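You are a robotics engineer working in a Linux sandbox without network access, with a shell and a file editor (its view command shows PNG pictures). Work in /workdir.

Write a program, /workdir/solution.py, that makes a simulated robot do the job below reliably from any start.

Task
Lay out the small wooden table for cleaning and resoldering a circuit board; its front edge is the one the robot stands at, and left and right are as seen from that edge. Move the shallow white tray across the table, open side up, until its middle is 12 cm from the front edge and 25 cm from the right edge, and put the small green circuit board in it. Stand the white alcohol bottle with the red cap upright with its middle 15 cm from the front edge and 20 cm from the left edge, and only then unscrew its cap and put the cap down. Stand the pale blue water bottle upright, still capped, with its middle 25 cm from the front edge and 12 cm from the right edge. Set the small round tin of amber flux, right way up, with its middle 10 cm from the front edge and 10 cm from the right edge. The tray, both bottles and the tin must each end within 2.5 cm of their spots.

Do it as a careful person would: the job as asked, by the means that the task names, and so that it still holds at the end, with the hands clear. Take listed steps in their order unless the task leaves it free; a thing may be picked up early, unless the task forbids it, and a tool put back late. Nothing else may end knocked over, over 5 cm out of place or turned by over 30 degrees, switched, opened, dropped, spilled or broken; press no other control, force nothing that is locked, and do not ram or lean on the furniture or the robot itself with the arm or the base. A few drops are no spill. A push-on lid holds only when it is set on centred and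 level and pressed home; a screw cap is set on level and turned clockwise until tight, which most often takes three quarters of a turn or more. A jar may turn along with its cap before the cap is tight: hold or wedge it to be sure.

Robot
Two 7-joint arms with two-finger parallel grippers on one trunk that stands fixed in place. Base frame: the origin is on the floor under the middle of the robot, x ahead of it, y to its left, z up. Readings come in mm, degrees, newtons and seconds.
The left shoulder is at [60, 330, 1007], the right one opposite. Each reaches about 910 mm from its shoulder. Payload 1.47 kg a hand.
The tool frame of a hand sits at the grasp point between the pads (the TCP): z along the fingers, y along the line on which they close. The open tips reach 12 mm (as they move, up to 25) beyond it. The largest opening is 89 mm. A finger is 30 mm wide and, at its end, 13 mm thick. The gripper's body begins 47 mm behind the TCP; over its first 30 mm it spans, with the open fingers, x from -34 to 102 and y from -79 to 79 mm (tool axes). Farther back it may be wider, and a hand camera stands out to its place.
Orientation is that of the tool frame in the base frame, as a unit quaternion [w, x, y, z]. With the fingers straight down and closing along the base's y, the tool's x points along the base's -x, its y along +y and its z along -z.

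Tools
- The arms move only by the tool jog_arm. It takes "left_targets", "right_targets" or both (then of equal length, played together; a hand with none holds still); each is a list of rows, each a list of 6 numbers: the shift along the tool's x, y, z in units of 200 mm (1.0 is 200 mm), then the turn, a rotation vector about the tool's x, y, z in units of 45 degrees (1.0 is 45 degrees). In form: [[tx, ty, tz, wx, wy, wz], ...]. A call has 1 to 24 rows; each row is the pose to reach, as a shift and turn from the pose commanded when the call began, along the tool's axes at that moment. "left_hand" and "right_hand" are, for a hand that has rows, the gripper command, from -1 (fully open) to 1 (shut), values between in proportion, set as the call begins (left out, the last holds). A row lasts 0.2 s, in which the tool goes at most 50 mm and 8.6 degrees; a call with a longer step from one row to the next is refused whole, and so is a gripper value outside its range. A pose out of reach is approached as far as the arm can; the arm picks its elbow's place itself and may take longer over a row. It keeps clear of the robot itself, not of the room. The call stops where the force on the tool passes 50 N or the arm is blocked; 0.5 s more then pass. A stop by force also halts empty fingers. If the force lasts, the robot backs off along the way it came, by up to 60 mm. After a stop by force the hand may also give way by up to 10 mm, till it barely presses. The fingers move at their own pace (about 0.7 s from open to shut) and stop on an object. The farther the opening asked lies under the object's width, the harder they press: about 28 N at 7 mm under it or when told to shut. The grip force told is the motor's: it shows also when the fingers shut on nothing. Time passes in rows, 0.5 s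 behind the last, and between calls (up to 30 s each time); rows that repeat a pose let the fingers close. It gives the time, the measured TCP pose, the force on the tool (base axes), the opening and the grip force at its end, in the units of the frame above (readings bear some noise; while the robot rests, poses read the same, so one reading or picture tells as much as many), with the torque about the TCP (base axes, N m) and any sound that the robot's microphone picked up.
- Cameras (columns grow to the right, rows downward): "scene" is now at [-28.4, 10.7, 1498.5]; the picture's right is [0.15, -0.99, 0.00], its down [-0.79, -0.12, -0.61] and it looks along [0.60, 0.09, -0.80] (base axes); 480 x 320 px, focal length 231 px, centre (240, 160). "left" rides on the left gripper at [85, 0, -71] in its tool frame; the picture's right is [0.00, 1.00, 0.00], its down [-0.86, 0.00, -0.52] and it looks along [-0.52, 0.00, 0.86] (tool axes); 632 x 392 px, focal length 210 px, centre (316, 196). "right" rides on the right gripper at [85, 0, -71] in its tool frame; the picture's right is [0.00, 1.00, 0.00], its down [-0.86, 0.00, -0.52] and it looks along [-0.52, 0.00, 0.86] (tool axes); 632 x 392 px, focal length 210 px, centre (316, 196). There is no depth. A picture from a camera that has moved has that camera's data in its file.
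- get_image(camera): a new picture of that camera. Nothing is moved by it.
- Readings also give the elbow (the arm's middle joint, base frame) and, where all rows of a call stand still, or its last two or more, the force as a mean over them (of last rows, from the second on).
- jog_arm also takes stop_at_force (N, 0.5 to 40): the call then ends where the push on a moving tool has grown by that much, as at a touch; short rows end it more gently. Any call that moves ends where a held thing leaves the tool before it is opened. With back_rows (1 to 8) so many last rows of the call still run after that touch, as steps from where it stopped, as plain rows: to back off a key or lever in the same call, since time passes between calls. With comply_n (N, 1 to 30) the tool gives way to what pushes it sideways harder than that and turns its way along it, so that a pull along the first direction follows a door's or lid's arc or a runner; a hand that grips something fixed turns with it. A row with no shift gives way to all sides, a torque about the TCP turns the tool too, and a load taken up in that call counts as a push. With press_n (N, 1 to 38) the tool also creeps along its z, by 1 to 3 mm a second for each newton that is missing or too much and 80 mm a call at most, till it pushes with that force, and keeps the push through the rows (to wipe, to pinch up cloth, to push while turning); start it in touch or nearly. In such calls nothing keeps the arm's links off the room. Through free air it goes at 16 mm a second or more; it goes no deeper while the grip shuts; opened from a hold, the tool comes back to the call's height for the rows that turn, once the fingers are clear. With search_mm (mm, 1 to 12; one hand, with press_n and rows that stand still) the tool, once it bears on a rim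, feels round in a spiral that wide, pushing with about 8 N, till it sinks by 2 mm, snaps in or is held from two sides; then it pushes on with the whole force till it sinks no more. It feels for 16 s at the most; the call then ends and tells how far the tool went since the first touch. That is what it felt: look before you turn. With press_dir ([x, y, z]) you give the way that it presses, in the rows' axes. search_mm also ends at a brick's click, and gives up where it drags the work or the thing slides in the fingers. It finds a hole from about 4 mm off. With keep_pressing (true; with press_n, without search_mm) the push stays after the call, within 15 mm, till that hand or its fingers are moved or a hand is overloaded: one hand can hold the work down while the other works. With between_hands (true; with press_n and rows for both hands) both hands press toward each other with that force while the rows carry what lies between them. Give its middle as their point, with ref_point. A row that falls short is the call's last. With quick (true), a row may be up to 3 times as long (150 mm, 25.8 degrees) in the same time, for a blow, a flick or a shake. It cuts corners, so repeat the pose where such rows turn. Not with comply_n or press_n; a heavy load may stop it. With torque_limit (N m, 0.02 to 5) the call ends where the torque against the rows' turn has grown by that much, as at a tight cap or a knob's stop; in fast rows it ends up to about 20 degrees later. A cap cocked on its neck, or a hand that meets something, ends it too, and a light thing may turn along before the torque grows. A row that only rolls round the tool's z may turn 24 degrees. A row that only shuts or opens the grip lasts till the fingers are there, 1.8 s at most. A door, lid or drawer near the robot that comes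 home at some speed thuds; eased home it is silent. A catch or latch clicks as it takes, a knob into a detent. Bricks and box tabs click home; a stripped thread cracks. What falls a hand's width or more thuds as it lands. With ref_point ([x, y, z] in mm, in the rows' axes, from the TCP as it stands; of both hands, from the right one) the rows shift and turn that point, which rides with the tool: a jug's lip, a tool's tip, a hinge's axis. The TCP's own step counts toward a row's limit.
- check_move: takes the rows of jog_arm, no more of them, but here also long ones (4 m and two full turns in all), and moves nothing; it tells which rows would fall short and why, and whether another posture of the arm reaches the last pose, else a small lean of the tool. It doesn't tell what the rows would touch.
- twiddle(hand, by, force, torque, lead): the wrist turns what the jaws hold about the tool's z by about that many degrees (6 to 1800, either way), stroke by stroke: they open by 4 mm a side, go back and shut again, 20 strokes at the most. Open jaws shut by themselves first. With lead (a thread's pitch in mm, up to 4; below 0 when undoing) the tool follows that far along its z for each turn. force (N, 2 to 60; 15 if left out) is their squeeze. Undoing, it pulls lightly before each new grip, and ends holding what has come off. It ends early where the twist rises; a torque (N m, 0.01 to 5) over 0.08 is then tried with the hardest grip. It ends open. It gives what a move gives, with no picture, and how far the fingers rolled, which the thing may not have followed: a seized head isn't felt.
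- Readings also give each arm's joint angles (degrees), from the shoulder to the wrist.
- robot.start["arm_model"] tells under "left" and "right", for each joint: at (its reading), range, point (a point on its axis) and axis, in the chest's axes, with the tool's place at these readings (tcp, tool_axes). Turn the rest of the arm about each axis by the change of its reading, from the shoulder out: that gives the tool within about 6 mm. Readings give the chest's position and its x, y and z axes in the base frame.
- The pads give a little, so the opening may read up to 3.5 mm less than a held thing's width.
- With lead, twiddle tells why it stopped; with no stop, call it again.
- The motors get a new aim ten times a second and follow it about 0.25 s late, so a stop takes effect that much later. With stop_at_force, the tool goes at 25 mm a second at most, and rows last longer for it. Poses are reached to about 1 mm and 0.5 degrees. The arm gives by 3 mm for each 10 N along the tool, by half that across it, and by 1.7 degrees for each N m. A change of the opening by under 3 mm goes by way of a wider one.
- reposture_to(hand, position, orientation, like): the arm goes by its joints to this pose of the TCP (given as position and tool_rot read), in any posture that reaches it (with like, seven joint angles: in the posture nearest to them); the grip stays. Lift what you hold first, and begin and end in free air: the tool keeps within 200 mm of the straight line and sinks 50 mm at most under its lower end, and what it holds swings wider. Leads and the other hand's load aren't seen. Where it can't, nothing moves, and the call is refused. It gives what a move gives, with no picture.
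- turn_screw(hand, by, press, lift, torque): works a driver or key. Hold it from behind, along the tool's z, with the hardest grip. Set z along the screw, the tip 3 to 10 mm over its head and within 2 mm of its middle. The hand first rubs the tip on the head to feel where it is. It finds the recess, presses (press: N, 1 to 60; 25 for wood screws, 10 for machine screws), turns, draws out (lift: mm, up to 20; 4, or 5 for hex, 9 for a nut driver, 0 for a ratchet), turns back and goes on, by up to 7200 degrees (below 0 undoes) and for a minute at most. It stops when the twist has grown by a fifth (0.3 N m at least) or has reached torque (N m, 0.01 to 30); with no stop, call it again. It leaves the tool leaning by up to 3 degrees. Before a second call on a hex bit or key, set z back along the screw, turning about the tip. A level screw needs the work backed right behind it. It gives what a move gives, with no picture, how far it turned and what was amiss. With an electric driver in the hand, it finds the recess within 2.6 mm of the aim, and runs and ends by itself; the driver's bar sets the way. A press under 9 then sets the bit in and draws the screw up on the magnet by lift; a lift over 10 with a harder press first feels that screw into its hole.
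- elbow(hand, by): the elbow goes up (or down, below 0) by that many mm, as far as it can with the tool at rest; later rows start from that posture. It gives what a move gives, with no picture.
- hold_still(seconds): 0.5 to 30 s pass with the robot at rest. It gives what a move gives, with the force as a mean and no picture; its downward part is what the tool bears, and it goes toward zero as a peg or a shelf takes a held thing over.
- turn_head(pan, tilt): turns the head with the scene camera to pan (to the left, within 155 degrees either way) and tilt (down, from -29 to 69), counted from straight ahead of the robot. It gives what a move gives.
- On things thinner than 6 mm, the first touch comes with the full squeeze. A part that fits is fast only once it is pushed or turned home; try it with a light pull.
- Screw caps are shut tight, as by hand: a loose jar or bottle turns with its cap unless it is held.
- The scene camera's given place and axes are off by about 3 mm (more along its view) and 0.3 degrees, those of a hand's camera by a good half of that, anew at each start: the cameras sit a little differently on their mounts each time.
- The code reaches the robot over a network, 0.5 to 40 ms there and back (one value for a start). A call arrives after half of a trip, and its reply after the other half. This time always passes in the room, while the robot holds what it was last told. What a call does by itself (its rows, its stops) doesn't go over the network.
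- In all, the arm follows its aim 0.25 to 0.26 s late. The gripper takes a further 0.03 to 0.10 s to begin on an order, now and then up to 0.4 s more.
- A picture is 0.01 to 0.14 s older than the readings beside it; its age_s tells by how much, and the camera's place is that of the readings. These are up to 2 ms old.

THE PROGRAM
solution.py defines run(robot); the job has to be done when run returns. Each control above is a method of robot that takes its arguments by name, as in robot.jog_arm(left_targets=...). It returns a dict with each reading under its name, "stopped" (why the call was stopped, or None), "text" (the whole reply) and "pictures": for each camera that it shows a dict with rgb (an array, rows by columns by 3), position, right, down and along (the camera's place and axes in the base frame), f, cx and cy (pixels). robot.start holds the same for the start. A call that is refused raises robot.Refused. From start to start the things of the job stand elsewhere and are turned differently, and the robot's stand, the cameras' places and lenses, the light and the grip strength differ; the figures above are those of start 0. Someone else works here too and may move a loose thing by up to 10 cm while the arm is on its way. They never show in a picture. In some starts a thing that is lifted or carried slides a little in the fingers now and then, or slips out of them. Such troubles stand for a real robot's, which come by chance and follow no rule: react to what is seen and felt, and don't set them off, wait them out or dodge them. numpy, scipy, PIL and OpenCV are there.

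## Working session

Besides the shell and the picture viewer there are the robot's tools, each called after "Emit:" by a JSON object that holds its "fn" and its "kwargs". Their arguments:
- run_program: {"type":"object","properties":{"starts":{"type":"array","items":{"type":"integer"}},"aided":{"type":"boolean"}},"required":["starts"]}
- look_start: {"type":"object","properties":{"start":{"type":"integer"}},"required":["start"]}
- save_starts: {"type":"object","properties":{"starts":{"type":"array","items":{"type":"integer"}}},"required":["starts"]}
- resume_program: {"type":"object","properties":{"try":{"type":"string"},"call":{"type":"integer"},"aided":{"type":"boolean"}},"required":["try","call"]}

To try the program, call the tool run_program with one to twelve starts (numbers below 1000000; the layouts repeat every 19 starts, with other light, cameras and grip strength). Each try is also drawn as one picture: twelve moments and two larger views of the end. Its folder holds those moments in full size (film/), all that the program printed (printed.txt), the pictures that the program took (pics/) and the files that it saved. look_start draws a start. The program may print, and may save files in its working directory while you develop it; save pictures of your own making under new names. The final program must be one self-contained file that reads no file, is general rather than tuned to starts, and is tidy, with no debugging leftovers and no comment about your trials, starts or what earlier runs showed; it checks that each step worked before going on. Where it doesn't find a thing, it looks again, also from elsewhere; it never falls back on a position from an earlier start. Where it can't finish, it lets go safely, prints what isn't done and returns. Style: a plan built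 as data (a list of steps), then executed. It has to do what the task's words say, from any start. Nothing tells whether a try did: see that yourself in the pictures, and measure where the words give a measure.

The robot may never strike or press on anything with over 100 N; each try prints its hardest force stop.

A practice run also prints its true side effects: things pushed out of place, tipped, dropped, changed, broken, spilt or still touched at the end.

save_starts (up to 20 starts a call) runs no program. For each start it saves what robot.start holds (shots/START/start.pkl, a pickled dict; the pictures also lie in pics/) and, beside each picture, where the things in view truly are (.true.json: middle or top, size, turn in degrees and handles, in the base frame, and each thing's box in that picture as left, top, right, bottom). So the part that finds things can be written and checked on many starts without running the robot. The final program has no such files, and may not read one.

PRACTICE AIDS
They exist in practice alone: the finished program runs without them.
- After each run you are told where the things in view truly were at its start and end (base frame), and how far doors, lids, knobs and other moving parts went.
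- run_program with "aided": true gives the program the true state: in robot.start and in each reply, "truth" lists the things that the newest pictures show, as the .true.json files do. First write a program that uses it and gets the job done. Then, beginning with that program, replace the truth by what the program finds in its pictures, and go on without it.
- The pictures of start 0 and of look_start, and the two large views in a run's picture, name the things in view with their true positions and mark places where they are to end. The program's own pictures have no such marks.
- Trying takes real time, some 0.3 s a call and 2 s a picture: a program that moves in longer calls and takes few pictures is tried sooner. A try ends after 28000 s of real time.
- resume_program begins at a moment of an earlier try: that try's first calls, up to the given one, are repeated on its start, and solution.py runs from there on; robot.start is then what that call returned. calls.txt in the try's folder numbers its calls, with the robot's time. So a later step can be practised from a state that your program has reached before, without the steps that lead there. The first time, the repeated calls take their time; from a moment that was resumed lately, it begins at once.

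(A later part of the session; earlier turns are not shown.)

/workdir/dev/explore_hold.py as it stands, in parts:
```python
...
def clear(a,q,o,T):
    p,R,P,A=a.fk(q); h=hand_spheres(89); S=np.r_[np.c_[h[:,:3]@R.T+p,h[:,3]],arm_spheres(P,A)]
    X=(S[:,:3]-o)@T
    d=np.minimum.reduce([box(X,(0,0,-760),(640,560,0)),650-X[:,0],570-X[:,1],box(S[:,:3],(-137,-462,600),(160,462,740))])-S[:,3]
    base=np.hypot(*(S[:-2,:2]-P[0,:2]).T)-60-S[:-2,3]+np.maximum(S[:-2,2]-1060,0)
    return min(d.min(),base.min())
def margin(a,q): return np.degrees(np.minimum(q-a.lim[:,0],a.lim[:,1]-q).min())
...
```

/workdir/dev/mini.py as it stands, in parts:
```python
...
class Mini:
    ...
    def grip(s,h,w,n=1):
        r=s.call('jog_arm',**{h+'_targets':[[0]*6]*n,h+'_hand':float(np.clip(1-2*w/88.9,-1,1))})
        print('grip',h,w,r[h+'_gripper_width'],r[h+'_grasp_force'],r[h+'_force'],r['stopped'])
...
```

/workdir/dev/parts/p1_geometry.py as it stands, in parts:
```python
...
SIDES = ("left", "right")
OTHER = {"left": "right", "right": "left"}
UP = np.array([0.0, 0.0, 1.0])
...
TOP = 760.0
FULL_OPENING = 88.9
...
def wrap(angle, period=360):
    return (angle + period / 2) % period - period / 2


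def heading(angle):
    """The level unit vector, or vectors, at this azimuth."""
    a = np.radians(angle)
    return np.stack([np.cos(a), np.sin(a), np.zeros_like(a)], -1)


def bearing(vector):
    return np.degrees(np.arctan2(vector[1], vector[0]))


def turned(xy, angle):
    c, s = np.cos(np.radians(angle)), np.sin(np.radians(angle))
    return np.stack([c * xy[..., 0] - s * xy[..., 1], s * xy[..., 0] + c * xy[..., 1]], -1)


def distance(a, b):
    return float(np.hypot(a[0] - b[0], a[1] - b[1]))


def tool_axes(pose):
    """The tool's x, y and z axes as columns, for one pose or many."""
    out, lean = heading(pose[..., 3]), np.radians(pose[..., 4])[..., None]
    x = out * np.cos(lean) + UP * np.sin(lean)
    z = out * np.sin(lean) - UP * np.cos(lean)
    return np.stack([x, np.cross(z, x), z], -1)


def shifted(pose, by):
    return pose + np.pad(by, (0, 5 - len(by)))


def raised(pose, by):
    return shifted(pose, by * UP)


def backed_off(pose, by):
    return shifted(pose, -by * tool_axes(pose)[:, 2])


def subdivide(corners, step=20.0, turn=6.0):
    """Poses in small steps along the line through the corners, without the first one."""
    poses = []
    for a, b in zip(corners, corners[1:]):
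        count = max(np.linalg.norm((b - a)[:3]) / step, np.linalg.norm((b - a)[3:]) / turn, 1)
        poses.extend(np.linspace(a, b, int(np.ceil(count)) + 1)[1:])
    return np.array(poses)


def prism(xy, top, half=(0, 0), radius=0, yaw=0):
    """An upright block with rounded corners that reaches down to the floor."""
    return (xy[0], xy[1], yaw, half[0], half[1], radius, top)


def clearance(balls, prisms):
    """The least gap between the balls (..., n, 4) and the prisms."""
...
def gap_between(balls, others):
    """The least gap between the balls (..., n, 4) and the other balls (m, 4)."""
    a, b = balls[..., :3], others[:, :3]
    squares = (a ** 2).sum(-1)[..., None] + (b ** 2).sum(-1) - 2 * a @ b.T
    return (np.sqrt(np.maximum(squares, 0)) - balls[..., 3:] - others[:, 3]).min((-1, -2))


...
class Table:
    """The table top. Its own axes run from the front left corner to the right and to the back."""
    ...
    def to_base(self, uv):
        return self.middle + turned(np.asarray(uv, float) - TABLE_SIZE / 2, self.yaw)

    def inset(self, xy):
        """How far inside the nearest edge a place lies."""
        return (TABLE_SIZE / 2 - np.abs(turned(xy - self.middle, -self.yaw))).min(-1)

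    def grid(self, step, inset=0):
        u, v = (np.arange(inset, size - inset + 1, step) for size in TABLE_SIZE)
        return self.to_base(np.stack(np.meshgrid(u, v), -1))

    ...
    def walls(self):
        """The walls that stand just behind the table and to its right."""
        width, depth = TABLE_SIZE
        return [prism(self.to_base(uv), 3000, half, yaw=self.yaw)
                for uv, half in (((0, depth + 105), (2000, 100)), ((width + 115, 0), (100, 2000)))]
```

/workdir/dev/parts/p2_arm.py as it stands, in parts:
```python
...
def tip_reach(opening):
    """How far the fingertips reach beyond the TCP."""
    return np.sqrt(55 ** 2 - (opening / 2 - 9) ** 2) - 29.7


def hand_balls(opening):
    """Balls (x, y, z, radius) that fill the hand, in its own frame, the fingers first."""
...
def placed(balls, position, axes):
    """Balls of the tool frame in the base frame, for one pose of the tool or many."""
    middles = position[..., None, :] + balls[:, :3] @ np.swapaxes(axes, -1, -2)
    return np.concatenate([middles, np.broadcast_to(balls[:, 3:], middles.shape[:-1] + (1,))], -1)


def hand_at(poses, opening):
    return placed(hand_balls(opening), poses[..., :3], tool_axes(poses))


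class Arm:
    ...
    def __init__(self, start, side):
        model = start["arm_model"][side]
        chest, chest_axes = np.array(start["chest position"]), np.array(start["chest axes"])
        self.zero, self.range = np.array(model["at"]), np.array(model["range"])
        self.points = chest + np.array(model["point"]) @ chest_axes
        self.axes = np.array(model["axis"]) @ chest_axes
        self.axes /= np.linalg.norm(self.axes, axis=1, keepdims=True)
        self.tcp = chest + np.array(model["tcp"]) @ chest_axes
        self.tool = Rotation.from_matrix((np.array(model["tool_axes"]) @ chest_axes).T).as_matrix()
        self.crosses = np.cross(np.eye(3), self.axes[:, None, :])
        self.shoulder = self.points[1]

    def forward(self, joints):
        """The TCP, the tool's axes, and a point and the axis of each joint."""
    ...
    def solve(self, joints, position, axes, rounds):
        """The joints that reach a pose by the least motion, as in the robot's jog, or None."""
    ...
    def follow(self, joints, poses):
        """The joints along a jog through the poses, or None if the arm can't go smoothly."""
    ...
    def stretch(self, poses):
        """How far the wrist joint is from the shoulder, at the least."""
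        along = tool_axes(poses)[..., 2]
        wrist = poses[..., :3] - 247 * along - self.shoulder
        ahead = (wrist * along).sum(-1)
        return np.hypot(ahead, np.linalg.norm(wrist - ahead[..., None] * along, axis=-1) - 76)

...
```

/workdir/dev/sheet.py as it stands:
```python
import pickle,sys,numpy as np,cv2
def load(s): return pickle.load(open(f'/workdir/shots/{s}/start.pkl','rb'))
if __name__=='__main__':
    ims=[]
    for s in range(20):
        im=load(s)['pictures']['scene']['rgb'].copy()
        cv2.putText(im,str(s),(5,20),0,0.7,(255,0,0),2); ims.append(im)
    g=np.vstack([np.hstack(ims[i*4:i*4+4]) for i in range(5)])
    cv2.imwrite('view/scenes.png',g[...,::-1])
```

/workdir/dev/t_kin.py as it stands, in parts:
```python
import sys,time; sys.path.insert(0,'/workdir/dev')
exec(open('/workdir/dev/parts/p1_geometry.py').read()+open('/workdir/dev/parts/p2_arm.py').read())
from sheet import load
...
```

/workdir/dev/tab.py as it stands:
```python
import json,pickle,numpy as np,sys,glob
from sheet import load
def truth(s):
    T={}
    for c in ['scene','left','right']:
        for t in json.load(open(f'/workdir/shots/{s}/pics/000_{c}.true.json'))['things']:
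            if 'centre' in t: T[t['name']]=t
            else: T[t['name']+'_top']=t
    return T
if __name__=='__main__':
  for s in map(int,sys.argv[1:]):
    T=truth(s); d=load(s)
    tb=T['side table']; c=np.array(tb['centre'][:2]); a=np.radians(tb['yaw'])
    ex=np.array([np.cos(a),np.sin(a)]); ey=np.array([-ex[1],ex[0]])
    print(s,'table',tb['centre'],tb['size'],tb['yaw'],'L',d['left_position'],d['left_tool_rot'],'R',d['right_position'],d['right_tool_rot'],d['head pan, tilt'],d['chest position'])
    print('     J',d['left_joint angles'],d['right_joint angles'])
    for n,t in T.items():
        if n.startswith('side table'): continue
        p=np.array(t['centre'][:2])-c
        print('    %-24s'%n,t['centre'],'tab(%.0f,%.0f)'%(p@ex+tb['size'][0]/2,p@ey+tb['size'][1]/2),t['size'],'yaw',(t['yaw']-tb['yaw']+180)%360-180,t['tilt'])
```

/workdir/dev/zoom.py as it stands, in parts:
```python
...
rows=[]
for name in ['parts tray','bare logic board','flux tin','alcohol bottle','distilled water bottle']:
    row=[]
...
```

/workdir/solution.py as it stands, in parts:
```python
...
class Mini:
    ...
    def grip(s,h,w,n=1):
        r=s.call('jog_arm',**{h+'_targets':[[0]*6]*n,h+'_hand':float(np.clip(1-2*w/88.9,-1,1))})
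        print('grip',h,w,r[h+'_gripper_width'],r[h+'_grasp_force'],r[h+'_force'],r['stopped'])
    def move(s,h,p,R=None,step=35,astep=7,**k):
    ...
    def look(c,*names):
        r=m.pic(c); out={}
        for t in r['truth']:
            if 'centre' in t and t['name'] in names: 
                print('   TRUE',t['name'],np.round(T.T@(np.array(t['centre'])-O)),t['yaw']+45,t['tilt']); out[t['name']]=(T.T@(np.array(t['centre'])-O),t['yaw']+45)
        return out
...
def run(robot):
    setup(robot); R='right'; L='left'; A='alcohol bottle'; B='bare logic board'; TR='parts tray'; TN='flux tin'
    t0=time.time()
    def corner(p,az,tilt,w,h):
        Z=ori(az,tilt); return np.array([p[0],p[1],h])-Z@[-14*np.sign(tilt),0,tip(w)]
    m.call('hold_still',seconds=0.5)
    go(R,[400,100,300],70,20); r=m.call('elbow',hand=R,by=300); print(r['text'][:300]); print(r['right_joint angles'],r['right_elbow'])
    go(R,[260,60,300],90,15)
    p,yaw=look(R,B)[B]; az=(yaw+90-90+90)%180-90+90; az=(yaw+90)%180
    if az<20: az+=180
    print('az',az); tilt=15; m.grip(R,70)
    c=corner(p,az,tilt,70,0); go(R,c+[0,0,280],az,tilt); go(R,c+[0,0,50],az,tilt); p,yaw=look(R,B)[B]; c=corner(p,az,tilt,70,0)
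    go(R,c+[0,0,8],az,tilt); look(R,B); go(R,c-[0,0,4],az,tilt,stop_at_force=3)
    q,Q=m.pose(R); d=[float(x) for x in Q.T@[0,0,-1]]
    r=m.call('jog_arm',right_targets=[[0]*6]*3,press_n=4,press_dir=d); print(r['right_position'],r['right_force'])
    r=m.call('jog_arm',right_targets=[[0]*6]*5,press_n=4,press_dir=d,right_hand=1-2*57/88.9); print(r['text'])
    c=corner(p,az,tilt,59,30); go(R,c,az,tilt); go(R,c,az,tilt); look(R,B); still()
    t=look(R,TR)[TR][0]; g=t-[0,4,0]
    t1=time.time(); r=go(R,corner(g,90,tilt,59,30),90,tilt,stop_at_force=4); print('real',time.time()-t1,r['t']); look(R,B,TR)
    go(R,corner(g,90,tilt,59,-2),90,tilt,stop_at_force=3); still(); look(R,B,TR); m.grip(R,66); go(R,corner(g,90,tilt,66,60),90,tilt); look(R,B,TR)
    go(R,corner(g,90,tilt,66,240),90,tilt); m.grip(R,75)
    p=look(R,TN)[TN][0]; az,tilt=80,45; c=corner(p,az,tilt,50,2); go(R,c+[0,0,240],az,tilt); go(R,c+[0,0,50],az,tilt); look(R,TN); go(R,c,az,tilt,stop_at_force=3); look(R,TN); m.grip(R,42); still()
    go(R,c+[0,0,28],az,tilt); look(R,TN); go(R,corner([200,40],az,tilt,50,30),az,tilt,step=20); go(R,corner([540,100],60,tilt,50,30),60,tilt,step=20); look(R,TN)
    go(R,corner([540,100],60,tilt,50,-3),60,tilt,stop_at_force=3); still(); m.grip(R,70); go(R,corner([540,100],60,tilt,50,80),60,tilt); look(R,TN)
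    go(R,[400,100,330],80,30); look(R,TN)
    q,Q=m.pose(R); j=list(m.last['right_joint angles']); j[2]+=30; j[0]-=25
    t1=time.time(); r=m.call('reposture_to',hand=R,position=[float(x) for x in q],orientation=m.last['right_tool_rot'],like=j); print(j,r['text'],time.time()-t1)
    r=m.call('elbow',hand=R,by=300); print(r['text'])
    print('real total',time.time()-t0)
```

```bash
cd /workdir/dev/parts; cat > p3_things.py <<'EOF'
# ---------------------------------------------------------------- the things

@dataclass(frozen=True)
class Place:
    """Where a thing is: its middle, its turn and how high its underside is over the table."""
    xy: np.ndarray
    yaw: float = 0.0
    lift: float = 0.0


@dataclass(frozen=True)
class Grip:
    """The ways in which a thing may be taken."""
    spans: tuple            # (the hand's azimuth against the thing's, the width it closes on, its cost)
    leans: tuple            # the best first
    floor: float            # the fingertips' height over the thing's underside; at 0 they slide on the table
    inset: float            # how far inside the pads' lowest corner the thing's middle line lies
    slack: float            # how much wider than the thing the fingers open
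    squeeze: float = 12     # how much narrower than the thing they are told to close
    lift: float = 24        # how high it is carried
    shifts: tuple = (0,)    # how far off its middle it may be taken


@dataclass(frozen=True)
class Mark:
    """The coloured part by which a thing is found: a rounded block between two heights."""
    colour: str
    half: tuple
    radius: float
    low: float
    high: float


@dataclass(frozen=True)
class Kind:
    half: tuple             # half length and width of the core of its outline
    tiers: tuple            # (radius round that core, top), from the bottom up
    mark: Mark
    grip: Grip

    @property
    def is_round(self):
        return not any(self.half)

    @property
    def is_tall(self):
        return self.tiers[-1][1] > 50

    @property
    def reach(self):
        return np.hypot(*self.half) + self.tiers[0][0]

    def blocks(self, place):
        """Prisms that cover the thing with a safety margin."""
        side, over = (12, 12) if self.is_tall else (4, 1.5)
        return [prism(place.xy, TOP + place.lift + top + over, self.half, radius + side, place.yaw)
                for radius, top in self.tiers]

    def underside(self, place):
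        """Points that cover the thing's underside."""
        rim = outline(self.half, self.tiers[0][0])[0]
        xy = place.xy + turned(np.vstack([rim, rim[::2] / 2, [[0, 0]]]), place.yaw)
        return np.pad(xy, ((0, 0), (0, 1)), constant_values=TOP + place.lift)


def outline(half, radius):
    """Points round a circle or a rounded rectangle, and the outward direction at each."""
    if not any(half):
        normals = heading(np.arange(0, 360, 15.0))[:, :2]
        return radius * normals, normals
    normals = np.repeat([[1.0, 0], [0, 1], [-1, 0], [0, -1]], 7, axis=0)
    along = np.tile(np.linspace(-0.88, 0.88, 7), 4)[:, None] * normals[:, ::-1]
    return (normals + along) * half + radius * normals, normals


def all_round(width):
    return tuple((turn, width, 0) for turn in range(0, 360, 15))


BOTTLE_TIERS = ((35, 130), (30, 145), (18, 175))
BY_THE_CAP = Grip(all_round(35), (0, 15, 30, 45, 60), floor=156, inset=10, slack=32, lift=20)
BY_THE_NECK = replace(BY_THE_CAP, spans=all_round(26), floor=158)
BY_THE_BODY = Grip(all_round(69), (85, 75, 65), floor=62, inset=17, slack=20)
ON_THE_CAP = Grip(all_round(35), (0,), floor=160, inset=0, slack=20)

KINDS = {
    "tray": Kind((52, 34.5), ((3, 16),), Mark("white", (52, 34.5), 3, 0, 16),
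                 Grip(((0, 75, 0), (180, 75, 0)), (0, 15, 30, 45, -15, -30), floor=5.5, inset=12, slack=14,
                      shifts=(0, -15, 15, -30, 30))),
    "board": Kind((30, 21), ((0, 3),), Mark("green", (30, 21), 0, 0, 1),
                  Grip(((90, 60, 0), (270, 60, 0), (0, 42, 20), (180, 42, 20)), (15, 25, -15), floor=0, inset=2,
                       slack=11, squeeze=3, lift=30)),
    "tin": Kind((0, 0), ((25, 14),), Mark("amber", (0, 0), 24, 12, 14),
                Grip(all_round(50), (0, 15, 30, 45, -15, -30), floor=2.5, inset=8, slack=22, lift=26)),
    "alcohol bottle": Kind((0, 0), BOTTLE_TIERS, Mark("red", (0, 0), 17.5, 159, 175), BY_THE_CAP),
    "water bottle": Kind((0, 0), BOTTLE_TIERS, Mark("blue", (0, 0), 17.5, 159, 175), BY_THE_CAP),
    "cap": Kind((0, 0), ((17.5, 16),), Mark("red", (0, 0), 17.5, 0, 16),
                Grip(all_round(35), (0, 15, 30, 45), floor=2.5, inset=8, slack=22)),
}
OPEN_BOTTLE = Kind((0, 0), BOTTLE_TIERS, Mark("white", (0, 0), 33, 100, 130), BY_THE_NECK)
TRAY_FLOOR = 3.0
CEILING = TOP + 187


@dataclass(frozen=True)
class Hold:
    """One way of holding a thing."""
    side: str
    grip: Grip
    turn: float
    width: float
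    lean: float
    shift: float

    @property
    def opening(self):
        return min(self.width + self.grip.slack, FULL_OPENING)

    def pose(self, place):
        """The hand's pose when it holds the thing at this place."""
        pose = np.array([*place.xy, TOP + place.lift + self.grip.floor, place.yaw + self.turn, self.lean])
        axes, sign = tool_axes(pose), np.sign(self.lean)
        corner = np.array([-14 * sign, 0, tip_reach(self.width)])
        offset = self.shift * heading(pose[3]) - axes @ (corner + self.grip.inset * np.array([sign, 0, -1]))
        return shifted(pose, [offset[0], offset[1], -axes[2] @ corner])


class Scene:
    """What is known of the table and the things on it."""

    def __init__(self, table):
        self.table = table
        self.kinds = dict(KINDS)
        self.places = {}
        self.clutter = []

    def blocks(self, *without):
        """Prisms over everything on the table but the things named."""
        return self.clutter + [block for name, place in self.places.items() if name not in without
                               for block in self.kinds[name].blocks(place)]

    def board_in_tray(self):
        if not {"board", "tray"} <= self.places.keys():
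            return False
        board, tray = self.places["board"], self.places["tray"]
        corners = board.xy + turned(np.array(list(product((-30, 30), (-21, 21)))), board.yaw)
        return bool((np.abs(turned(corners - tray.xy, -tray.yaw)) < (56, 38.5)).all())

    def riders(self, name):
        """The thing and what goes along with it."""
        return (name, "board") if name == "tray" and self.board_in_tray() else (name,)


EOF
cat > p5_plan.py <<'EOF'
# ---------------------------------------------------------------- planning the arms' ways

STANDOFF = 60


@dataclass(frozen=True)
class Approach:
    """A hold, and the pose and posture over the table from which the hand comes down to it."""
    hold: Hold
    hover: np.ndarray
    posture: np.ndarray


class Planner:
    """Finds holds and ways that keep hands, arms and loads off everything else."""

    def __init__(self, arms, scene):
        self.arms, self.scene = arms, scene
        self.failed = []

    def off_radial(self, side, pose):
        """How far the hand is turned from facing away from its shoulder."""
        return wrap(pose[3] - bearing(pose[:3] - self.arms[side].shoulder))

    def room(self, side, path, opening, blocks, other):
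        """For each posture, how much room is to spare; `other` are the balls of the other arm."""
        table = self.scene.table
        balls = np.array([self.arms[side].balls(joints, opening) for joints in path])
        return np.minimum.reduce([clearance(balls, blocks + table.walls()),
                                  clearance(balls[:, FINGER_BALLS:], [table.block(TOP + 4)]),
                                  clearance(balls[:, :-2], ROBOT_TRUNK),
                                  gap_between(balls, other) - 10])

    def jog(self, side, joints, corners, opening, blocks, other):
        """The posture after a jog through the corners, or None if it can't be done freely."""
        path = self.arms[side].follow(joints, subdivide(corners))
        if path is not None and self.room(side, path, opening, blocks, other).min() > 0:
            return path[-1]
        return None

    def climb(self, side, joints, pose, opening, blocks, other):
        """The corners of a way back from a thing and up over the bottles, and the posture there."""
        back = backed_off(pose, STANDOFF)
        balls = hand_at(back, opening)
        rise = max(CEILING + 22 - (balls[:, 2] - balls[:, 3]).min(), 0)
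        inward = heading(bearing(self.arms[side].shoulder - back[:3]))
        for slant in (0, 50, 100, -50):
            hover = shifted(back, rise * UP + slant * inward)
            posture = self.jog(side, joints, [pose, back, hover], opening, blocks, other)
            if posture is not None:
                return [back, hover], posture
        return None

    def approaches(self, hold, place, blocks, other):
        """The ways down to a hold, with the elbow in one place after another."""
        pose = hold.pose(place)
        for swivel in (0, 50, -50, 100, -100):
            joints = self.arms[hold.side].posture(pose, swivel)
            way = joints is not None and self.climb(hold.side, joints, pose, hold.opening, blocks, other)
            if way:
                yield Approach(hold, way[0][-1], way[1])

    def reach(self, hold, place, joints, pose, blocks, other):
        """The posture at a hold when the hand comes from this pose, or None."""
        target = hold.pose(place)
        corners = [facing(pose, target[3]), backed_off(target, STANDOFF), target]
        return self.jog(hold.side, joints, corners, hold.opening, blocks, other)

    def carry(self, name, hold, start, goal, joints, without, other):
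        """The corners of a low way that takes a held thing over its goal, or None.

        It leads round other things rather than over them, so that a load that slips lands on the table.
        """
        kind, lift, blocks = self.scene.kinds[name], hold.grip.lift, self.scene.blocks(*without)
        rest = self.scene.blocks(*without, *(["tray"] if goal.lift else []))
        begin, end = hold.pose(start), hold.pose(goal)
        first, last = hold.pose(replace(start, lift=max(lift, start.lift))), hold.pose(replace(goal, lift=lift))
        load = np.pad((kind.underside(start) - begin[:3]) @ tool_axes(begin), ((0, 0), (0, 1)))
        bends = np.vstack([(start.xy + goal.xy) / 2, self.scene.table.grid(40, 40).reshape(-1, 2)])
        lengths = np.linalg.norm(bends - start.xy, axis=1), np.linalg.norm(bends - goal.xy, axis=1)
        share = ((lengths[0] + 1) / (lengths[0] + lengths[1] + 2))[:, None]
        vias = first + share * (last - first)
        vias[:, :2] += bends - start.xy - share * (goal.xy - start.xy)
        vias[:, 2] = last[2] if start.lift <= lift else first[2]
        costs = lengths[0] + lengths[1]
        near = np.argsort(costs, kind="stable")[:np.sum(costs < costs[0] + 400)]
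        vias, costs = vias[near], costs[near]
        poses = np.concatenate([np.linspace(first, vias, 12, axis=1), np.linspace(vias, last, 12, axis=1)], axis=1)
        loads = placed(load, poses[..., :3], tool_axes(poses))
        spare = np.minimum(clearance(hand_at(poses, hold.width), blocks), clearance(loads, blocks))
        loads[..., 2] = TOP
        costs = costs + (np.clip(12 - clearance(loads, rest), 0, 20).mean(1) * (60 if kind.is_tall else 15)
                         + np.clip(15 - spare, 0, None).mean(1) * 20)
        free = spare.min(1) > 0
        for via in vias[free][np.argsort(costs[free])][:3]:
            over = self.jog(hold.side, joints, [begin, first, via, last], hold.width, blocks, other)
            down = None if over is None else self.jog(hold.side, over, [last, end], hold.width, rest, other)
            if down is not None and self.climb(hold.side, down, end, hold.opening, rest, other):
                return [first, via, last]
        return None

    def holds(self, grip, place, blocks, sides=SIDES):
        """The holds for which the hand has room at a place, each with its cost, the cheapest first."""
        holds = [(Hold(side, grip, turn, width, lean, shift),
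                  cost + 0.6 * abs(lean - grip.leans[0]) + 10 * (lean < 0) + 0.6 * abs(shift))
                 for side, (turn, width, cost), lean, shift in product(sides, grip.spans, grip.leans, grip.shifts)]
        holds = [(hold, cost + 25 * self.failed.count(hold)) for hold, cost in holds
                 if grip.floor or self.tips_on_table(hold, place)]
        costs = self.awkwardness([(hold, place) for hold, _ in holds], blocks)
        return sorted(((hold, cost + more) for (hold, cost), more in zip(holds, costs) if np.isfinite(more)),
                      key=lambda pair: pair[1])

    def tips_on_table(self, hold, place):
        across = heading(place.yaw + hold.turn + 90)[:2] * (hold.opening / 2 + 2)
        return self.scene.table.inset(np.array([place.xy + across, place.xy - across])).min() > 0

    def awkwardness(self, cases, blocks):
        """A cost for each (hold, place): infinite where the hand has no room or the arm no reach."""
        costs = np.full(len(cases), np.inf)
        poses = np.array([hold.pose(place) for hold, place in cases])
        for side, opening in {(hold.side, hold.opening) for hold, _ in cases}:
            some = np.flatnonzero([(hold.side, hold.opening) == (side, opening) for hold, _ in cases])
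            high = poses[some].copy()
            high[:, 2] = np.maximum(high[:, 2], CEILING + 40)
            low, far = self.arms[side].stretch(poses[some]), self.arms[side].stretch(high)
            twist = np.abs([self.off_radial(side, pose) for pose in poses[some]])
            spare = clearance(hand_at(poses[some], opening), blocks + self.scene.table.walls())
            cost = (0.12 * twist + 0.4 * np.clip(far - 570, 0, None) + 0.3 * np.clip(340 - low, 0, None)
                    + 1.5 * np.clip(14 - spare, 0, None))
            costs[some] = np.where((spare > 0) & (twist < 160) & (low > 230) & (low < 632), cost, np.inf)
        return costs

    def goals(self, name, hold, start, goal):
        """The goal with each turn in which the held thing may be set down, and the turn's cost."""
        side = hold.side
        if goal.lift:
            yaws = [(goal.yaw + quarter - hold.turn, 0) for quarter in (90, 270)]
        elif self.scene.kinds[name].is_round:
            yaws = [(start.yaw + turn, 0.08 * abs(turn)) for turn in range(-90, 91, 30)]
        else:
            yaws = [(start.yaw + turn, 1.5 * abs(turn)) for turn in (0, -20, 20, -45, 45, -90, 90)]
        begin = hold.pose(start)
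        swing = wrap(bearing(goal.xy - self.arms[side].shoulder[:2]) - bearing(begin[:3] - self.arms[side].shoulder))
        for yaw, cost in yaws:
            place = replace(goal, yaw=yaw)
            twist = wrap(yaw + hold.turn - bearing(goal.xy - self.arms[side].shoulder[:2]))
            turn = swing + twist - self.off_radial(side, begin)
            yield replace(place, yaw=yaw + 360 * round((start.yaw + turn - yaw) / 360)), cost

    def transfer(self, name, goal, idle, ignoring=(), tries=40):
        """The approach and the turned goal for taking a thing to a place, or None.

        `idle` gives the balls of each arm while it waits.
        """
        scene = self.scene
        kind, start, without = scene.kinds[name], scene.places[name], scene.riders(name) + ignoring
        blocks, rest = scene.blocks(*without), scene.blocks(*without, *(["tray"] if goal.lift else []))
        cases = [(hold, place, cost + more) for hold, cost in self.holds(kind.grip, start, blocks)
                 for place, more in self.goals(name, hold, start, goal)]
        fits = {place.yaw: place for _, place, _ in cases}
        fits = {yaw: clearance(np.pad(kind.underside(place), ((0, 0), (0, 1))), rest) > 0 for yaw, place in fits.items()}
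        cases = [case for case in cases if fits[case[1].yaw]]
        if not cases:
            return None
        costs = self.awkwardness([case[:2] for case in cases], rest) + [case[2] for case in cases]
        ways = {}
        for index in np.argsort(costs)[:min(tries, np.isfinite(costs).sum())]:
            hold, place, _ = cases[index]
            other = idle[OTHER[hold.side]]
            if hold not in ways:
                ways[hold] = list(islice(self.approaches(hold, start, blocks, other), 2))
            for way in ways[hold]:
                joints = self.reach(hold, start, way.posture, way.hover, blocks, other)
                if joints is not None and self.carry(name, hold, start, place, joints, without, other):
                    return way, place
        return None

    def unscrewing(self, name, idle, ignoring=()):
        """The approaches of the hand that steadies a bottle and of the one that turns its cap, or None."""
        place, blocks = self.scene.places[name], self.scene.blocks(name, *ignoring)
        for steady, _ in self.holds(BY_THE_BODY, place, blocks)[:40]:
            side = OTHER[steady.side]
            turns = sorted((hold for hold, _ in self.holds(ON_THE_CAP, place, blocks, [side])),
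                           key=lambda hold: abs(self.off_radial(side, hold.pose(place)) + 45))
            if not turns:
                continue
            sweep = np.array([shifted(turns[0].pose(place), [0, 0, 0, turn]) for turn in range(0, 360, 20)])
            for way in self.approaches(steady, place, blocks, idle[side]):
                joints = self.reach(steady, place, way.posture, way.hover, blocks, idle[side])
                if joints is None:
                    continue
                other = self.arms[steady.side].balls(joints, steady.width)
                if gap_between(hand_at(sweep, turns[0].opening), other).min() < 10:
                    continue
                for hold in turns[:4]:
                    for second in self.approaches(hold, place, blocks, other):
                        return way, second
        return None

    def free_spots(self, name, keep_clear):
        """Spots with room for a thing and a hand, the nearest first and none close to another."""
        scene, reach = self.scene, self.scene.kinds[name].reach
        spots = scene.table.grid(20, reach + 45).reshape(-1, 2)
        balls = np.pad(spots, ((0, 0), (0, 2)))[:, None] + (0, 0, TOP, reach)
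        room = clearance(balls, scene.blocks(*scene.riders(name)) + keep_clear)
        costs = np.linalg.norm(spots - scene.places[name].xy, axis=1) + 5 * np.clip(65 - room, 0, None)
        chosen = []
        for spot in spots[room > 20][np.argsort(costs[room > 20])]:
            if all(distance(spot, other) > 55 for other in chosen):
                chosen.append(spot)
                yield Place(spot)

    def route(self, side, start, end, opening, other):
        """Postures through which the arm gets from one to another above the bottles, or None."""
        lift = np.array([0, -1, 0, 0, 0, 0, 0])
        options = [[]] + [[(start + end) / 2 + by * lift] for by in (8, 16, 30)]
        options += [[start + by * lift, end + by * lift] for by in (10, 25)]
        options += [[(start + end) / 2 + 15 * lift + jitter]
                    for jitter in np.random.default_rng(0).normal(0, 25, (60, 7))]
        ceiling = [self.scene.table.block(CEILING)]
        least = min(self.room(side, [start, end], opening, ceiling, other).min() - 2, 0)
        limits = self.arms[side].range
        for stops in ([start, *vias, end] for vias in options):
            if any((via < limits[:, 0] + 5).any() or (via > limits[:, 1] - 5).any() for via in stops[1:-1]):
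                continue
            path = np.vstack([np.linspace(a, b, int(np.abs(b - a).max() / 5) + 2) for a, b in zip(stops, stops[1:])])
            if self.room(side, path, opening, ceiling, other).min() > least:
                return stops[1:]
        return None

    def rest_pose(self, side):
        """Beside the table, out of the other arm's way, with the camera on the table."""
        shoulder, outward = self.arms[side].shoulder, 1 if side == "left" else -1
        toward = bearing(self.scene.table.middle - shoulder[:2])
        return np.array([*(shoulder + 330 * heading(toward + 55 * outward))[:2], TOP + 400, toward + 10 * outward, 35])

    def lookout(self, side, swing=0):
        """High over the table, with the camera looking down on all of it."""
        shoulder = self.arms[side].shoulder
        toward = bearing(self.scene.table.middle - shoulder[:2]) + swing
        radius = np.clip(distance(self.scene.table.middle, shoulder) - 70, 400, 600)
        return np.array([*(shoulder + radius * heading(toward))[:2], TOP + 380, toward, 35])


EOF
python3 - <<'EOF'
p='/workdir/dev/parts/p1_geometry.py'
s=open(p).read()
s=s.replace('''def subdivide(''','''def facing(pose, azimuth):
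    """The same pose, its azimuth counted within half a turn of the one given."""
    return np.array([*pose[:3], azimuth + wrap(pose[3] - azimuth), pose[4]])


def subdivide(''')
open(p,'w').write(s)
EOF
```

```text
(no output)
```

```bash
cd /workdir/dev/parts; python3 - <<'EOF'
p='p5_plan.py'
s=open(p).read()
s=s.replace('''first, last = hold.pose(replace(start, lift=max(lift, start.lift))), hold.pose(replace(goal, lift=lift))''','''first, last = hold.pose(replace(start, lift=lift)), hold.pose(replace(goal, lift=lift))''')
s=s.replace('''        vias[:, 2] = last[2] if start.lift <= lift else first[2]
''','')
s=s.replace('''    def free_spots(''','''    def cap_way(self, hold, joints, pose, spots, other):
        """A spot for the cap just lifted off its bottle and the corners of the way there, or None."""
        blocks = self.scene.blocks("cap")
        inward = -np.sign(self.off_radial(hold.side, pose))
        for spot, turn in product(islice(spots, 25), (0, 45 * inward, 90 * inward, -45 * inward, 135 * inward)):
            end = replace(hold, turn=pose[3] + turn).pose(spot)
            corners = [pose, raised(end, pose[2] - end[2]), raised(end, hold.grip.lift), end]
            down = self.jog(hold.side, joints, corners, hold.width, blocks, other)
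            if down is not None and self.climb(hold.side, down, end, hold.opening, blocks, other):
                return spot, corners[1:3]
        return None

    def free_spots(''')
open(p,'w').write(s)
EOF
cat > p6_job.py <<'EOF'
# ---------------------------------------------------------------- driving the robot

class Setback(Exception):
    """Something went otherwise than planned; the table has to be looked at anew."""


def quaternion(axes):
    x, y, z, w = Rotation.from_matrix(axes).as_quat()
    return [float(w), float(x), float(y), float(z)]


class Body:
    """The robot's controls and its newest readings."""

    def __init__(self, robot):
        self.robot, self.now = robot, robot.start
        self.arms = {side: Arm(robot.start, side) for side in SIDES}

    def call(self, control, **arguments):
        try:
            self.now = getattr(self.robot, control)(**arguments)
        except self.robot.Refused as refusal:
            raise Setback(f"{control} was refused: {refusal}") from refusal
        return self.now

    def picture(self, camera):
        return self.robot.get_image(camera=camera)["pictures"][camera]

    def frame(self, side):
        w, x, y, z = self.now[f"{side}_tool_rot"]
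        return np.array(self.now[f"{side}_position"], float), Rotation.from_quat([x, y, z, w]).as_matrix()

    def pose(self, side):
        position, axes = self.frame(side)
        azimuth = bearing(axes[:, 1]) + 90
        return np.array([*position, azimuth, np.degrees(np.arctan2(axes[:, 2] @ heading(azimuth), -axes[2, 2]))])

    def joints(self, side):
        return np.array(self.now[f"{side}_joint angles"], float)

    def opening(self, side):
        return float(np.clip(self.now[f"{side}_gripper_width"], 0, FULL_OPENING))

    def balls(self, side):
        links = self.arms[side].balls(self.joints(side), self.opening(side))
        hand = placed(hand_balls(self.opening(side)), *self.frame(side))
        return np.vstack([hand, links[len(hand):]])

    def is_holding(self, side, width):
        return abs(self.opening(side) - width) < 4.5 and self.now[f"{side}_grasp_force"] > 1.2

    def jog(self, side, corners, step, **options):
        """Goes along the corners; tells why it was stopped, if it was."""
        poses = subdivide([facing(self.pose(side), corners[0][3]), *corners], step, 7)
        for first in range(0, len(poses), 24):
            position, axes = self.frame(side)
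            some = poses[first:first + 24]
            turns = Rotation.from_matrix(axes.T @ tool_axes(some)).as_rotvec(degrees=True)
            rows = np.hstack([(some[:, :3] - position) @ axes / 200, turns / 45])
            stopped = self.call("jog_arm", **{f"{side}_targets": rows.tolist()}, **options)["stopped"]
            if stopped:
                return stopped
            if np.linalg.norm(self.frame(side)[0] - some[-1, :3]) > 20:
                raise Setback(f"the {side} arm fell short")
        return None

    def move(self, side, corners, step=35, precision=8.0):
        """Goes along the corners through free air, and makes up for what it ends off the last one."""
        for way in (corners, corners[-1:]):
            stopped = self.jog(side, way, step)
            if stopped:
                raise Setback(f"the {side} arm was {stopped}")
            if np.linalg.norm(self.frame(side)[0] - corners[-1][:3]) < precision:
                break

    def feel(self, side, pose, force=3):
        """Goes slowly to a pose; tells whether something stopped it on the way."""
        return bool(self.jog(side, [pose], 20, stop_at_force=force))

    def grip(self, side, opening, rows=1, **options):
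        command = float(np.clip(1 - 2 * opening / FULL_OPENING, -1, 1))
        self.call("jog_arm", **{f"{side}_targets": [[0.0] * 6] * rows, f"{side}_hand": command}, **options)

    def scrape(self, side, opening):
        """Closes the fingers while their tips slide on the table."""
        press = {"press_n": 4, "press_dir": (-UP @ self.frame(side)[1]).tolist()}
        self.call("jog_arm", **{f"{side}_targets": [[0.0] * 6] * 3}, **press)
        self.grip(side, opening, rows=5, **press)

    def swing(self, side, posture, pose=None, splits=2):
        """Goes by the joints to a posture, in halves if the whole way is refused."""
        position, axes = self.arms[side].forward(posture)[:2] if pose is None else (pose[:3], tool_axes(pose))
        try:
            stopped = self.call("reposture_to", hand=side, position=position.tolist(), orientation=quaternion(axes),
                                like=posture.tolist())["stopped"]
        except Setback:
            if not splits:
                raise
            self.swing(side, (self.joints(side) + posture) / 2, None, splits - 1)
            self.swing(side, posture, pose, splits - 1)
        else:
            if stopped:
                raise Setback(f"the {side} arm was {stopped}")


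# ---------------------------------------------------------------- doing the work

class Worker:
    """The skills that the steps of the plan are made of."""

    def __init__(self, robot, goals):
        self.body = Body(robot)
        self.goals = goals
        self.scene = Scene(self.find_table())
        self.planner = Planner(self.body.arms, self.scene)
        self.seen = set()

    # ---- looking

    def survey(self, names):
        """Looks over the table from one lookout after another until the things named are seen."""
        arms, seen = self.body.arms, set()
        sides = sorted(SIDES, key=lambda side: distance(arms[side].shoulder, self.spot("tray")))
        for side, swing in product(sides, (0, 18, -18)):
            self.visit(side, self.planner.lookout(side, swing))
            self.look(side, OTHER[side], "scene", overview=True)
            self.seen = seen = seen | self.seen
            if set(names) <= seen:
                return

    def sight(self, name, *cameras):
        """Looks, and makes sure that a thing is still about where the hand is headed."""
        before = self.scene.places[name]
        self.look(*cameras)
        after = self.scene.places[name]
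        if name not in self.seen or distance(before.xy, after.xy) > 25 or abs(before.yaw - after.yaw) > 20:
            raise Setback(f"the {name} is not where it was")

    def spot(self, name):
        return self.scene.table.to_base(self.goals[name])

    # ---- getting about

    def travel(self, side, posture, pose):
        body = self.body
        if np.abs(body.joints(side) - posture).max() < 4:
            return
        stops = self.planner.route(side, body.joints(side), posture, body.opening(side), body.balls(OTHER[side]))
        if stops is None:
            raise Setback(f"there is no free way for the {side} arm")
        for via in stops[:-1]:
            body.swing(side, via)
        body.swing(side, posture, pose)

    def rest(self, side):
        pose = self.planner.rest_pose(side)
        self.travel(side, self.body.arms[side].posture(pose), pose)

    def visit(self, side, pose):
        self.rest(OTHER[side])
        self.travel(side, self.body.arms[side].posture(pose), pose)

    def resting(self):
        """The balls of each arm at its rest."""
        return {side: arm.balls(arm.posture(self.planner.rest_pose(side)), FULL_OPENING)
                for side, arm in self.body.arms.items()}

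    # ---- taking and letting go

    def come_near(self, name, way):
        """Brings the open hand close to a thing, looking as it goes; gives the posture it will hold it in."""
        body, hold, side = self.body, way.hold, way.hold.side
        self.travel(side, way.posture, way.hover)
        body.grip(side, hold.opening)
        for cameras in ((side, OTHER[side], "scene"), (side,)):
            self.sight(name, *cameras)
            place = self.scene.places[name]
            joints = self.planner.reach(hold, place, body.joints(side), body.pose(side),
                                        self.scene.blocks(*self.scene.riders(name)), body.balls(OTHER[side]))
            if joints is None:
                raise Setback(f"there is no room to take the {name}")
            if len(cameras) > 1:
                body.move(side, [backed_off(hold.pose(place), STANDOFF)])
        return joints

    def close_in(self, name, hold):
        """Brings the open fingers round a thing, gently over the last stretch."""
        body, side, target = self.body, hold.side, hold.pose(self.scene.places[name])
        on_table = hold.grip.floor == 0
        body.move(side, [backed_off(target, 45 if hold.grip is BY_THE_BODY else 22)], step=20, precision=2.5)
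        touched = body.feel(side, backed_off(target, -8 if on_table else 0))
        if touched and body.pose(side)[2] - target[2] > 3 or np.linalg.norm((body.pose(side) - target)[:2]) > 6:
            self.planner.failed.append(hold)
            raise Setback(f"the fingers met something on their way to the {name}")

    def take(self, name, hold):
        self.close_in(name, hold)
        close = self.body.scrape if hold.grip.floor == 0 else self.body.grip
        close(hold.side, hold.width - hold.grip.squeeze)
        if not self.body.is_holding(hold.side, hold.width):
            self.planner.failed.append(hold)
            raise Setback(f"the fingers did not get the {name}")

    def bear(self, name, hold, corners, step):
        """Carries a thing along the corners, and makes sure that it is still held."""
        self.body.move(hold.side, corners, step, precision=3)
        if not self.body.is_holding(hold.side, hold.width):
            raise Setback(f"the {name} slipped out of the fingers")

    def let_go(self, name, hold):
        """Sets down whatever is held, opens the fingers and takes the hand up over the bottles."""
        body, side = self.body, hold.side
        pose, standing = body.pose(side), hold.pose(Place(np.zeros(2)))[2]
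        if body.is_holding(side, hold.width) and pose[2] > standing + 4:
            body.feel(side, raised(pose, standing - 5 - pose[2]))
        if body.opening(side) < hold.opening - 3:
            body.grip(side, hold.opening)
        pose, balls = body.pose(side), body.balls(side)
        if (balls[:, 2] - balls[:, 3])[:len(hand_balls(0))].min() > CEILING + 10:
            return
        way = self.planner.climb(side, body.joints(side), pose, hold.opening,
                                 self.scene.blocks(name, "tray", "board"), body.balls(OTHER[side]))
        back = backed_off(pose, STANDOFF)
        body.move(side, way[0] if way else [back, raised(back, max(CEILING + 60 - back[2], 0))], step=30)

    # ---- whole actions

    def transfer(self, name, way, goal):
        """Picks a thing up, carries it low over the table and sets it down at the goal."""
        body, scene, hold, side = self.body, self.scene, way.hold, way.hold.side
        self.rest(OTHER[side])
        try:
            joints = self.come_near(name, way)
            start, riders = scene.places[name], scene.riders(name)
            corners = self.planner.carry(name, hold, start, goal, joints, riders, body.balls(OTHER[side]))
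            if corners is None:
                raise Setback(f"there is no free way for the {name}")
            self.take(name, hold)
            self.bear(name, hold, corners[:1], step=10)
            self.bear(name, hold, corners[1:], step=16 if scene.kinds[name].is_tall else 24)
            yaw = 0.0 if scene.kinds[name].is_round else goal.yaw
            scene.places.update({rider: Place(goal.xy, yaw, hold.grip.lift) for rider in riders})
            self.line_up(name, hold, goal, riders)
        finally:
            self.seen = set()
            self.let_go(name, hold)
            scene.places.update({rider: replace(place, lift=0.0) for rider, place in scene.places.items()})
        self.look(side, "scene")

    def line_up(self, name, hold, goal, riders):
        """Sees how the thing sits in the fingers and brings it right over its goal, if that is still free."""
        scene = self.scene
        self.look(hold.side)
        held, turn = scene.places[name], 0.0
        if goal.lift:
            goal, riders = scene.places["tray"], riders + ("tray",)
            turn = wrap(goal.yaw - held.yaw, 90)
        if distance(held.xy, goal.xy) > 30:
            raise Setback(f"the {name} is not over its goal")
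        if distance(held.xy, goal.xy) > 2.5 or abs(turn) > 3:
            self.bear(name, hold, [shifted(self.body.pose(hold.side), [*(goal.xy - held.xy), 0, turn])], step=10)
        scene.places[name] = Place(goal.xy, held.yaw + turn, held.lift)

    def unscrew(self, name, steadying, turning):
        """One hand steadies the bottle while the other takes its cap off and puts that down."""
        hold = turning.hold
        self.rest(hold.side)
        try:
            self.come_near(name, steadying)
            self.take(name, steadying.hold)
            try:
                self.come_near(name, turning)
                self.close_in(name, hold)
                self.twist_off(hold)
                self.scene.kinds[name] = OPEN_BOTTLE
                hold = replace(hold, grip=CAP_IN_HAND)
                self.put_cap_down(name, hold)
            finally:
                self.let_go("cap" if hold.grip is CAP_IN_HAND else name, hold)
                self.rest(hold.side)
        finally:
            self.seen = set()
            self.let_go(name, steadying.hold)

    def twist_off(self, hold):
        body, side = self.body, hold.side
        for squeeze in (30, 45, 60):
            body.call("twiddle", hand=side, by=-720, force=squeeze, lead=-3, **({"torque": 2} if squeeze > 30 else {}))
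            if body.is_holding(side, hold.width) and not body.feel(side, raised(body.pose(side), 25), force=6):
                return
        raise Setback("the cap did not come off")

    def put_cap_down(self, name, hold):
        body, scene, side = self.body, self.scene, hold.side
        scene.places["cap"] = scene.places[name]
        way = self.planner.cap_way(hold, body.joints(side), body.pose(side), self.spare_spots("cap"),
                                   body.balls(OTHER[side]))
        if way is None:
            raise Setback("there is no room for the cap")
        scene.places["cap"] = way[0]
        self.bear("cap", hold, way[1], step=30)

    def spare_spots(self, name, *keep_clear):
        """Free spots for a thing that leave every other thing's goal free, and the places given."""
        goals = [prism(self.spot(other), 3000, radius=KINDS[other].reach) for other in self.goals if other != name]
        return self.planner.free_spots(name, goals + [prism(xy, 3000, radius=70) for xy in keep_clear])

    def set_aside(self, name, *keep_clear):
        """Moves a thing to a spare spot; tells whether there was a way to."""
        idle = self.resting()
        for spot in islice(self.spare_spots(name, *keep_clear), 8):
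            plan = self.planner.transfer(name, spot, idle, tries=8)
            if plan:
                self.transfer(name, *plan)
                return True
        return False

    def make_room(self, name, goal, is_possible):
        """Moves aside a thing without which the work on the one named is possible."""
        places, ends = self.scene.places, (self.scene.places[name].xy, goal)
        others = [other for other in places if other not in self.scene.riders(name)]
        others.sort(key=lambda other: (self.scene.kinds[other] is OPEN_BOTTLE,
                                       min(distance(places[other].xy, end) for end in ends)))
        return any(is_possible(self.scene.riders(other)) and self.set_aside(other, *ends) for other in others)

    def bring(self, name, goal):
        """Takes a thing to its goal or, where that can't be done at once, a step toward it."""
        idle = self.resting()
        plan = self.planner.transfer(name, goal, idle)
        if plan:
            self.transfer(name, *plan)
        elif not (self.make_room(name, goal.xy, lambda gone: self.planner.transfer(name, goal, idle, gone, tries=10))
                  or self.set_aside(name, self.scene.places[name].xy)):
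            raise Setback(f"there is no way to move the {name}")

    def uncap(self, name):
        idle = self.resting()
        ways = self.planner.unscrewing(name, idle)
        if ways:
            self.unscrew(name, *ways)
        elif not self.make_room(name, self.scene.places[name].xy,
                                lambda gone: self.planner.unscrewing(name, idle, gone)):
            raise Setback(f"there is no way to hold the {name}")


# ---------------------------------------------------------------- the plan

@dataclass(frozen=True)
class SetOut:
    """A thing is to stand with its middle so far from the table's left and front edges."""
    name: str
    from_left: float
    from_front: float

    @property
    def things(self):
        return {self.name}

    def __str__(self):
        return f"set the {self.name} on its spot"

    def is_done(self, worker):
        return distance(worker.scene.places[self.name].xy, worker.spot(self.name)) < 14

    def attempt(self, worker):
        worker.bring(self.name, Place(worker.spot(self.name)))


@dataclass(frozen=True)
class PutInTray:
    name: str

    @property
    def things(self):
        return {self.name, "tray"}

    def __str__(self):
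        return f"put the {self.name} in the tray"

    def is_done(self, worker):
        return worker.scene.board_in_tray()

    def attempt(self, worker):
        worker.bring(self.name, replace(worker.scene.places["tray"], lift=TRAY_FLOOR))


@dataclass(frozen=True)
class Uncap:
    name: str

    @property
    def things(self):
        return {self.name}

    def __str__(self):
        return f"unscrew the cap of the {self.name} and put it down"

    def is_done(self, worker):
        return worker.scene.kinds[self.name] is OPEN_BOTTLE

    def attempt(self, worker):
        worker.uncap(self.name)


PLAN = [
    SetOut("tray", from_left=TABLE_SIZE[0] - 250, from_front=120),
    PutInTray("board"),
    SetOut("alcohol bottle", from_left=200, from_front=150),
    Uncap("alcohol bottle"),
    SetOut("water bottle", from_left=TABLE_SIZE[0] - 120, from_front=250),
    SetOut("tin", from_left=TABLE_SIZE[0] - 100, from_front=100),
]
ATTEMPTS = 8
ROUNDS = 3


def is_seen_done(worker, step):
    return step.things <= worker.seen and step.is_done(worker)


def carry_out(worker, step):
    """Works at a step until it is seen to be done; tells whether it is."""
    for attempts_left in range(ATTEMPTS, -1, -1):
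        try:
            if not step.things <= worker.seen:
                worker.survey(step.things)
            if is_seen_done(worker, step) or not attempts_left or not step.things <= worker.seen:
                break
            step.attempt(worker)
        except Setback as setback:
            print(f"{step}: {setback}")
            worker.seen = set()
    return is_seen_done(worker, step)


def run(robot):
    left_to_do = PLAN
    try:
        worker = Worker(robot, {step.name: (step.from_left, step.from_front)
                                for step in PLAN if isinstance(step, SetOut)})
        things = set().union(*(step.things for step in PLAN))
        worker.survey(things)
        for _ in range(ROUNDS):
            went_through = all(carry_out(worker, step) for step in PLAN)
            worker.survey(things)
            left_to_do = [step for step in PLAN if not is_seen_done(worker, step)]
            if not left_to_do or not went_through:
                break
        for side in SIDES:
            worker.rest(side)
    except Setback as setback:
        print(f"stopping: {setback}")
    for step in left_to_do:
        print(f"not done: {step}")
    if not left_to_do:
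        print("the table is laid out")
EOF
python3 - <<'EOF'
p='/workdir/dev/parts/p3_things.py'
s=open(p).read()
s=s.replace('''slack=20)

KINDS''','''slack=20)
CAP_IN_HAND = replace(ON_THE_CAP, floor=1)

KINDS''')
open(p,'w').write(s)
EOF
cat > p4_vision.py <<'EOF'
EOF
cat > ../hook_oracle.py <<'EOF'


# ======== development hooks: truth instead of vision
import pickle, time
NAMES = {"parts tray": "tray", "bare logic board": "board", "flux tin": "tin", "alcohol bottle": "alcohol bottle",
         "distilled water bottle": "water bottle"}
LOG = []
def _find_table(self):
    t = [t for t in self.body.robot.start["truth"] if t["name"] == "side table" and "centre" in t][0]
    return Table(np.array(t["centre"][:2]), t["yaw"])
def _look(self, *cameras, overview=False):
    seen = set(); pics = {}; truths = {}
    for camera in cameras:
        r = self.body.robot.get_image(camera=camera)
        if r.get("pictures"): pics[camera] = r["pictures"][camera]
        truths[camera] = r["truth"]
        for t in r["truth"]:
            if "centre" not in t: continue
            name = NAMES.get(t["name"])
            if t["name"] == "lid" and t["centre"][2] < TOP + 40: name = "cap"
            if not name: continue
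            old = self.scene.places.get(name)
            yaw = 0.0 if KINDS[name].is_round else t["yaw"] if old is None else old.yaw + wrap(t["yaw"] - old.yaw, 180)
            self.scene.places[name] = Place(np.array(t["centre"][:2], float), yaw, old.lift if old else 0.0)
            seen.add(name)
    self.seen = seen
    if pics:
        for p in pics.values():
            p["png"] = cv2.imencode(".png", np.ascontiguousarray(p["rgb"]))[1]
        LOG.append(dict(pics={c: {k: v for k, v in p.items() if k != "rgb"} for c, p in pics.items()}, truth=truths, overview=overview,
                        now={k: v for k, v in self.body.now.items() if k not in ("pictures", "truth", "text", "arm_model")},
                        open=self.scene.kinds["alcohol bottle"] is OPEN_BOTTLE, lifts={n: p.lift for n, p in self.scene.places.items()}))
    if overview and not self.scene.clutter:
        T = self.scene.table
        self.scene.clutter = [prism(T.to_base((400, 490)), TOP + 40, (150, 25), 0, T.yaw)]
Worker.find_table, Worker.look = _find_table, _look
EOF
cat > ../hook_trace.py <<'EOF'


# ======== development hooks: tracing
import time as _time, pickle as _pickle
np.set_printoptions(precision=1, suppress=True, linewidth=170)
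_W = []
def _tab(p):
    if not _W or not hasattr(_W[0], "scene"): return np.round(p)
    T = _W[0].scene.table
    return np.round(np.r_[turned(p[:2] - T.middle, -T.yaw) + TABLE_SIZE / 2, p[2] - TOP, wrap(p[3] - T.yaw), p[4]], 1)
_call = Body.call
def _traced(self, control, **k):
    t0 = _time.time()
    side = k.get("hand") or ("left" if "left_targets" in k else "right")
    try:
        r = _call(self, control, **k)
    except Setback as e:
        print("   !!", control, side, e); raise
    opts = {a: (round(b, 2) if isinstance(b, float) else b) for a, b in k.items() if a in ("stop_at_force", "press_n", "left_hand", "right_hand", "force")}
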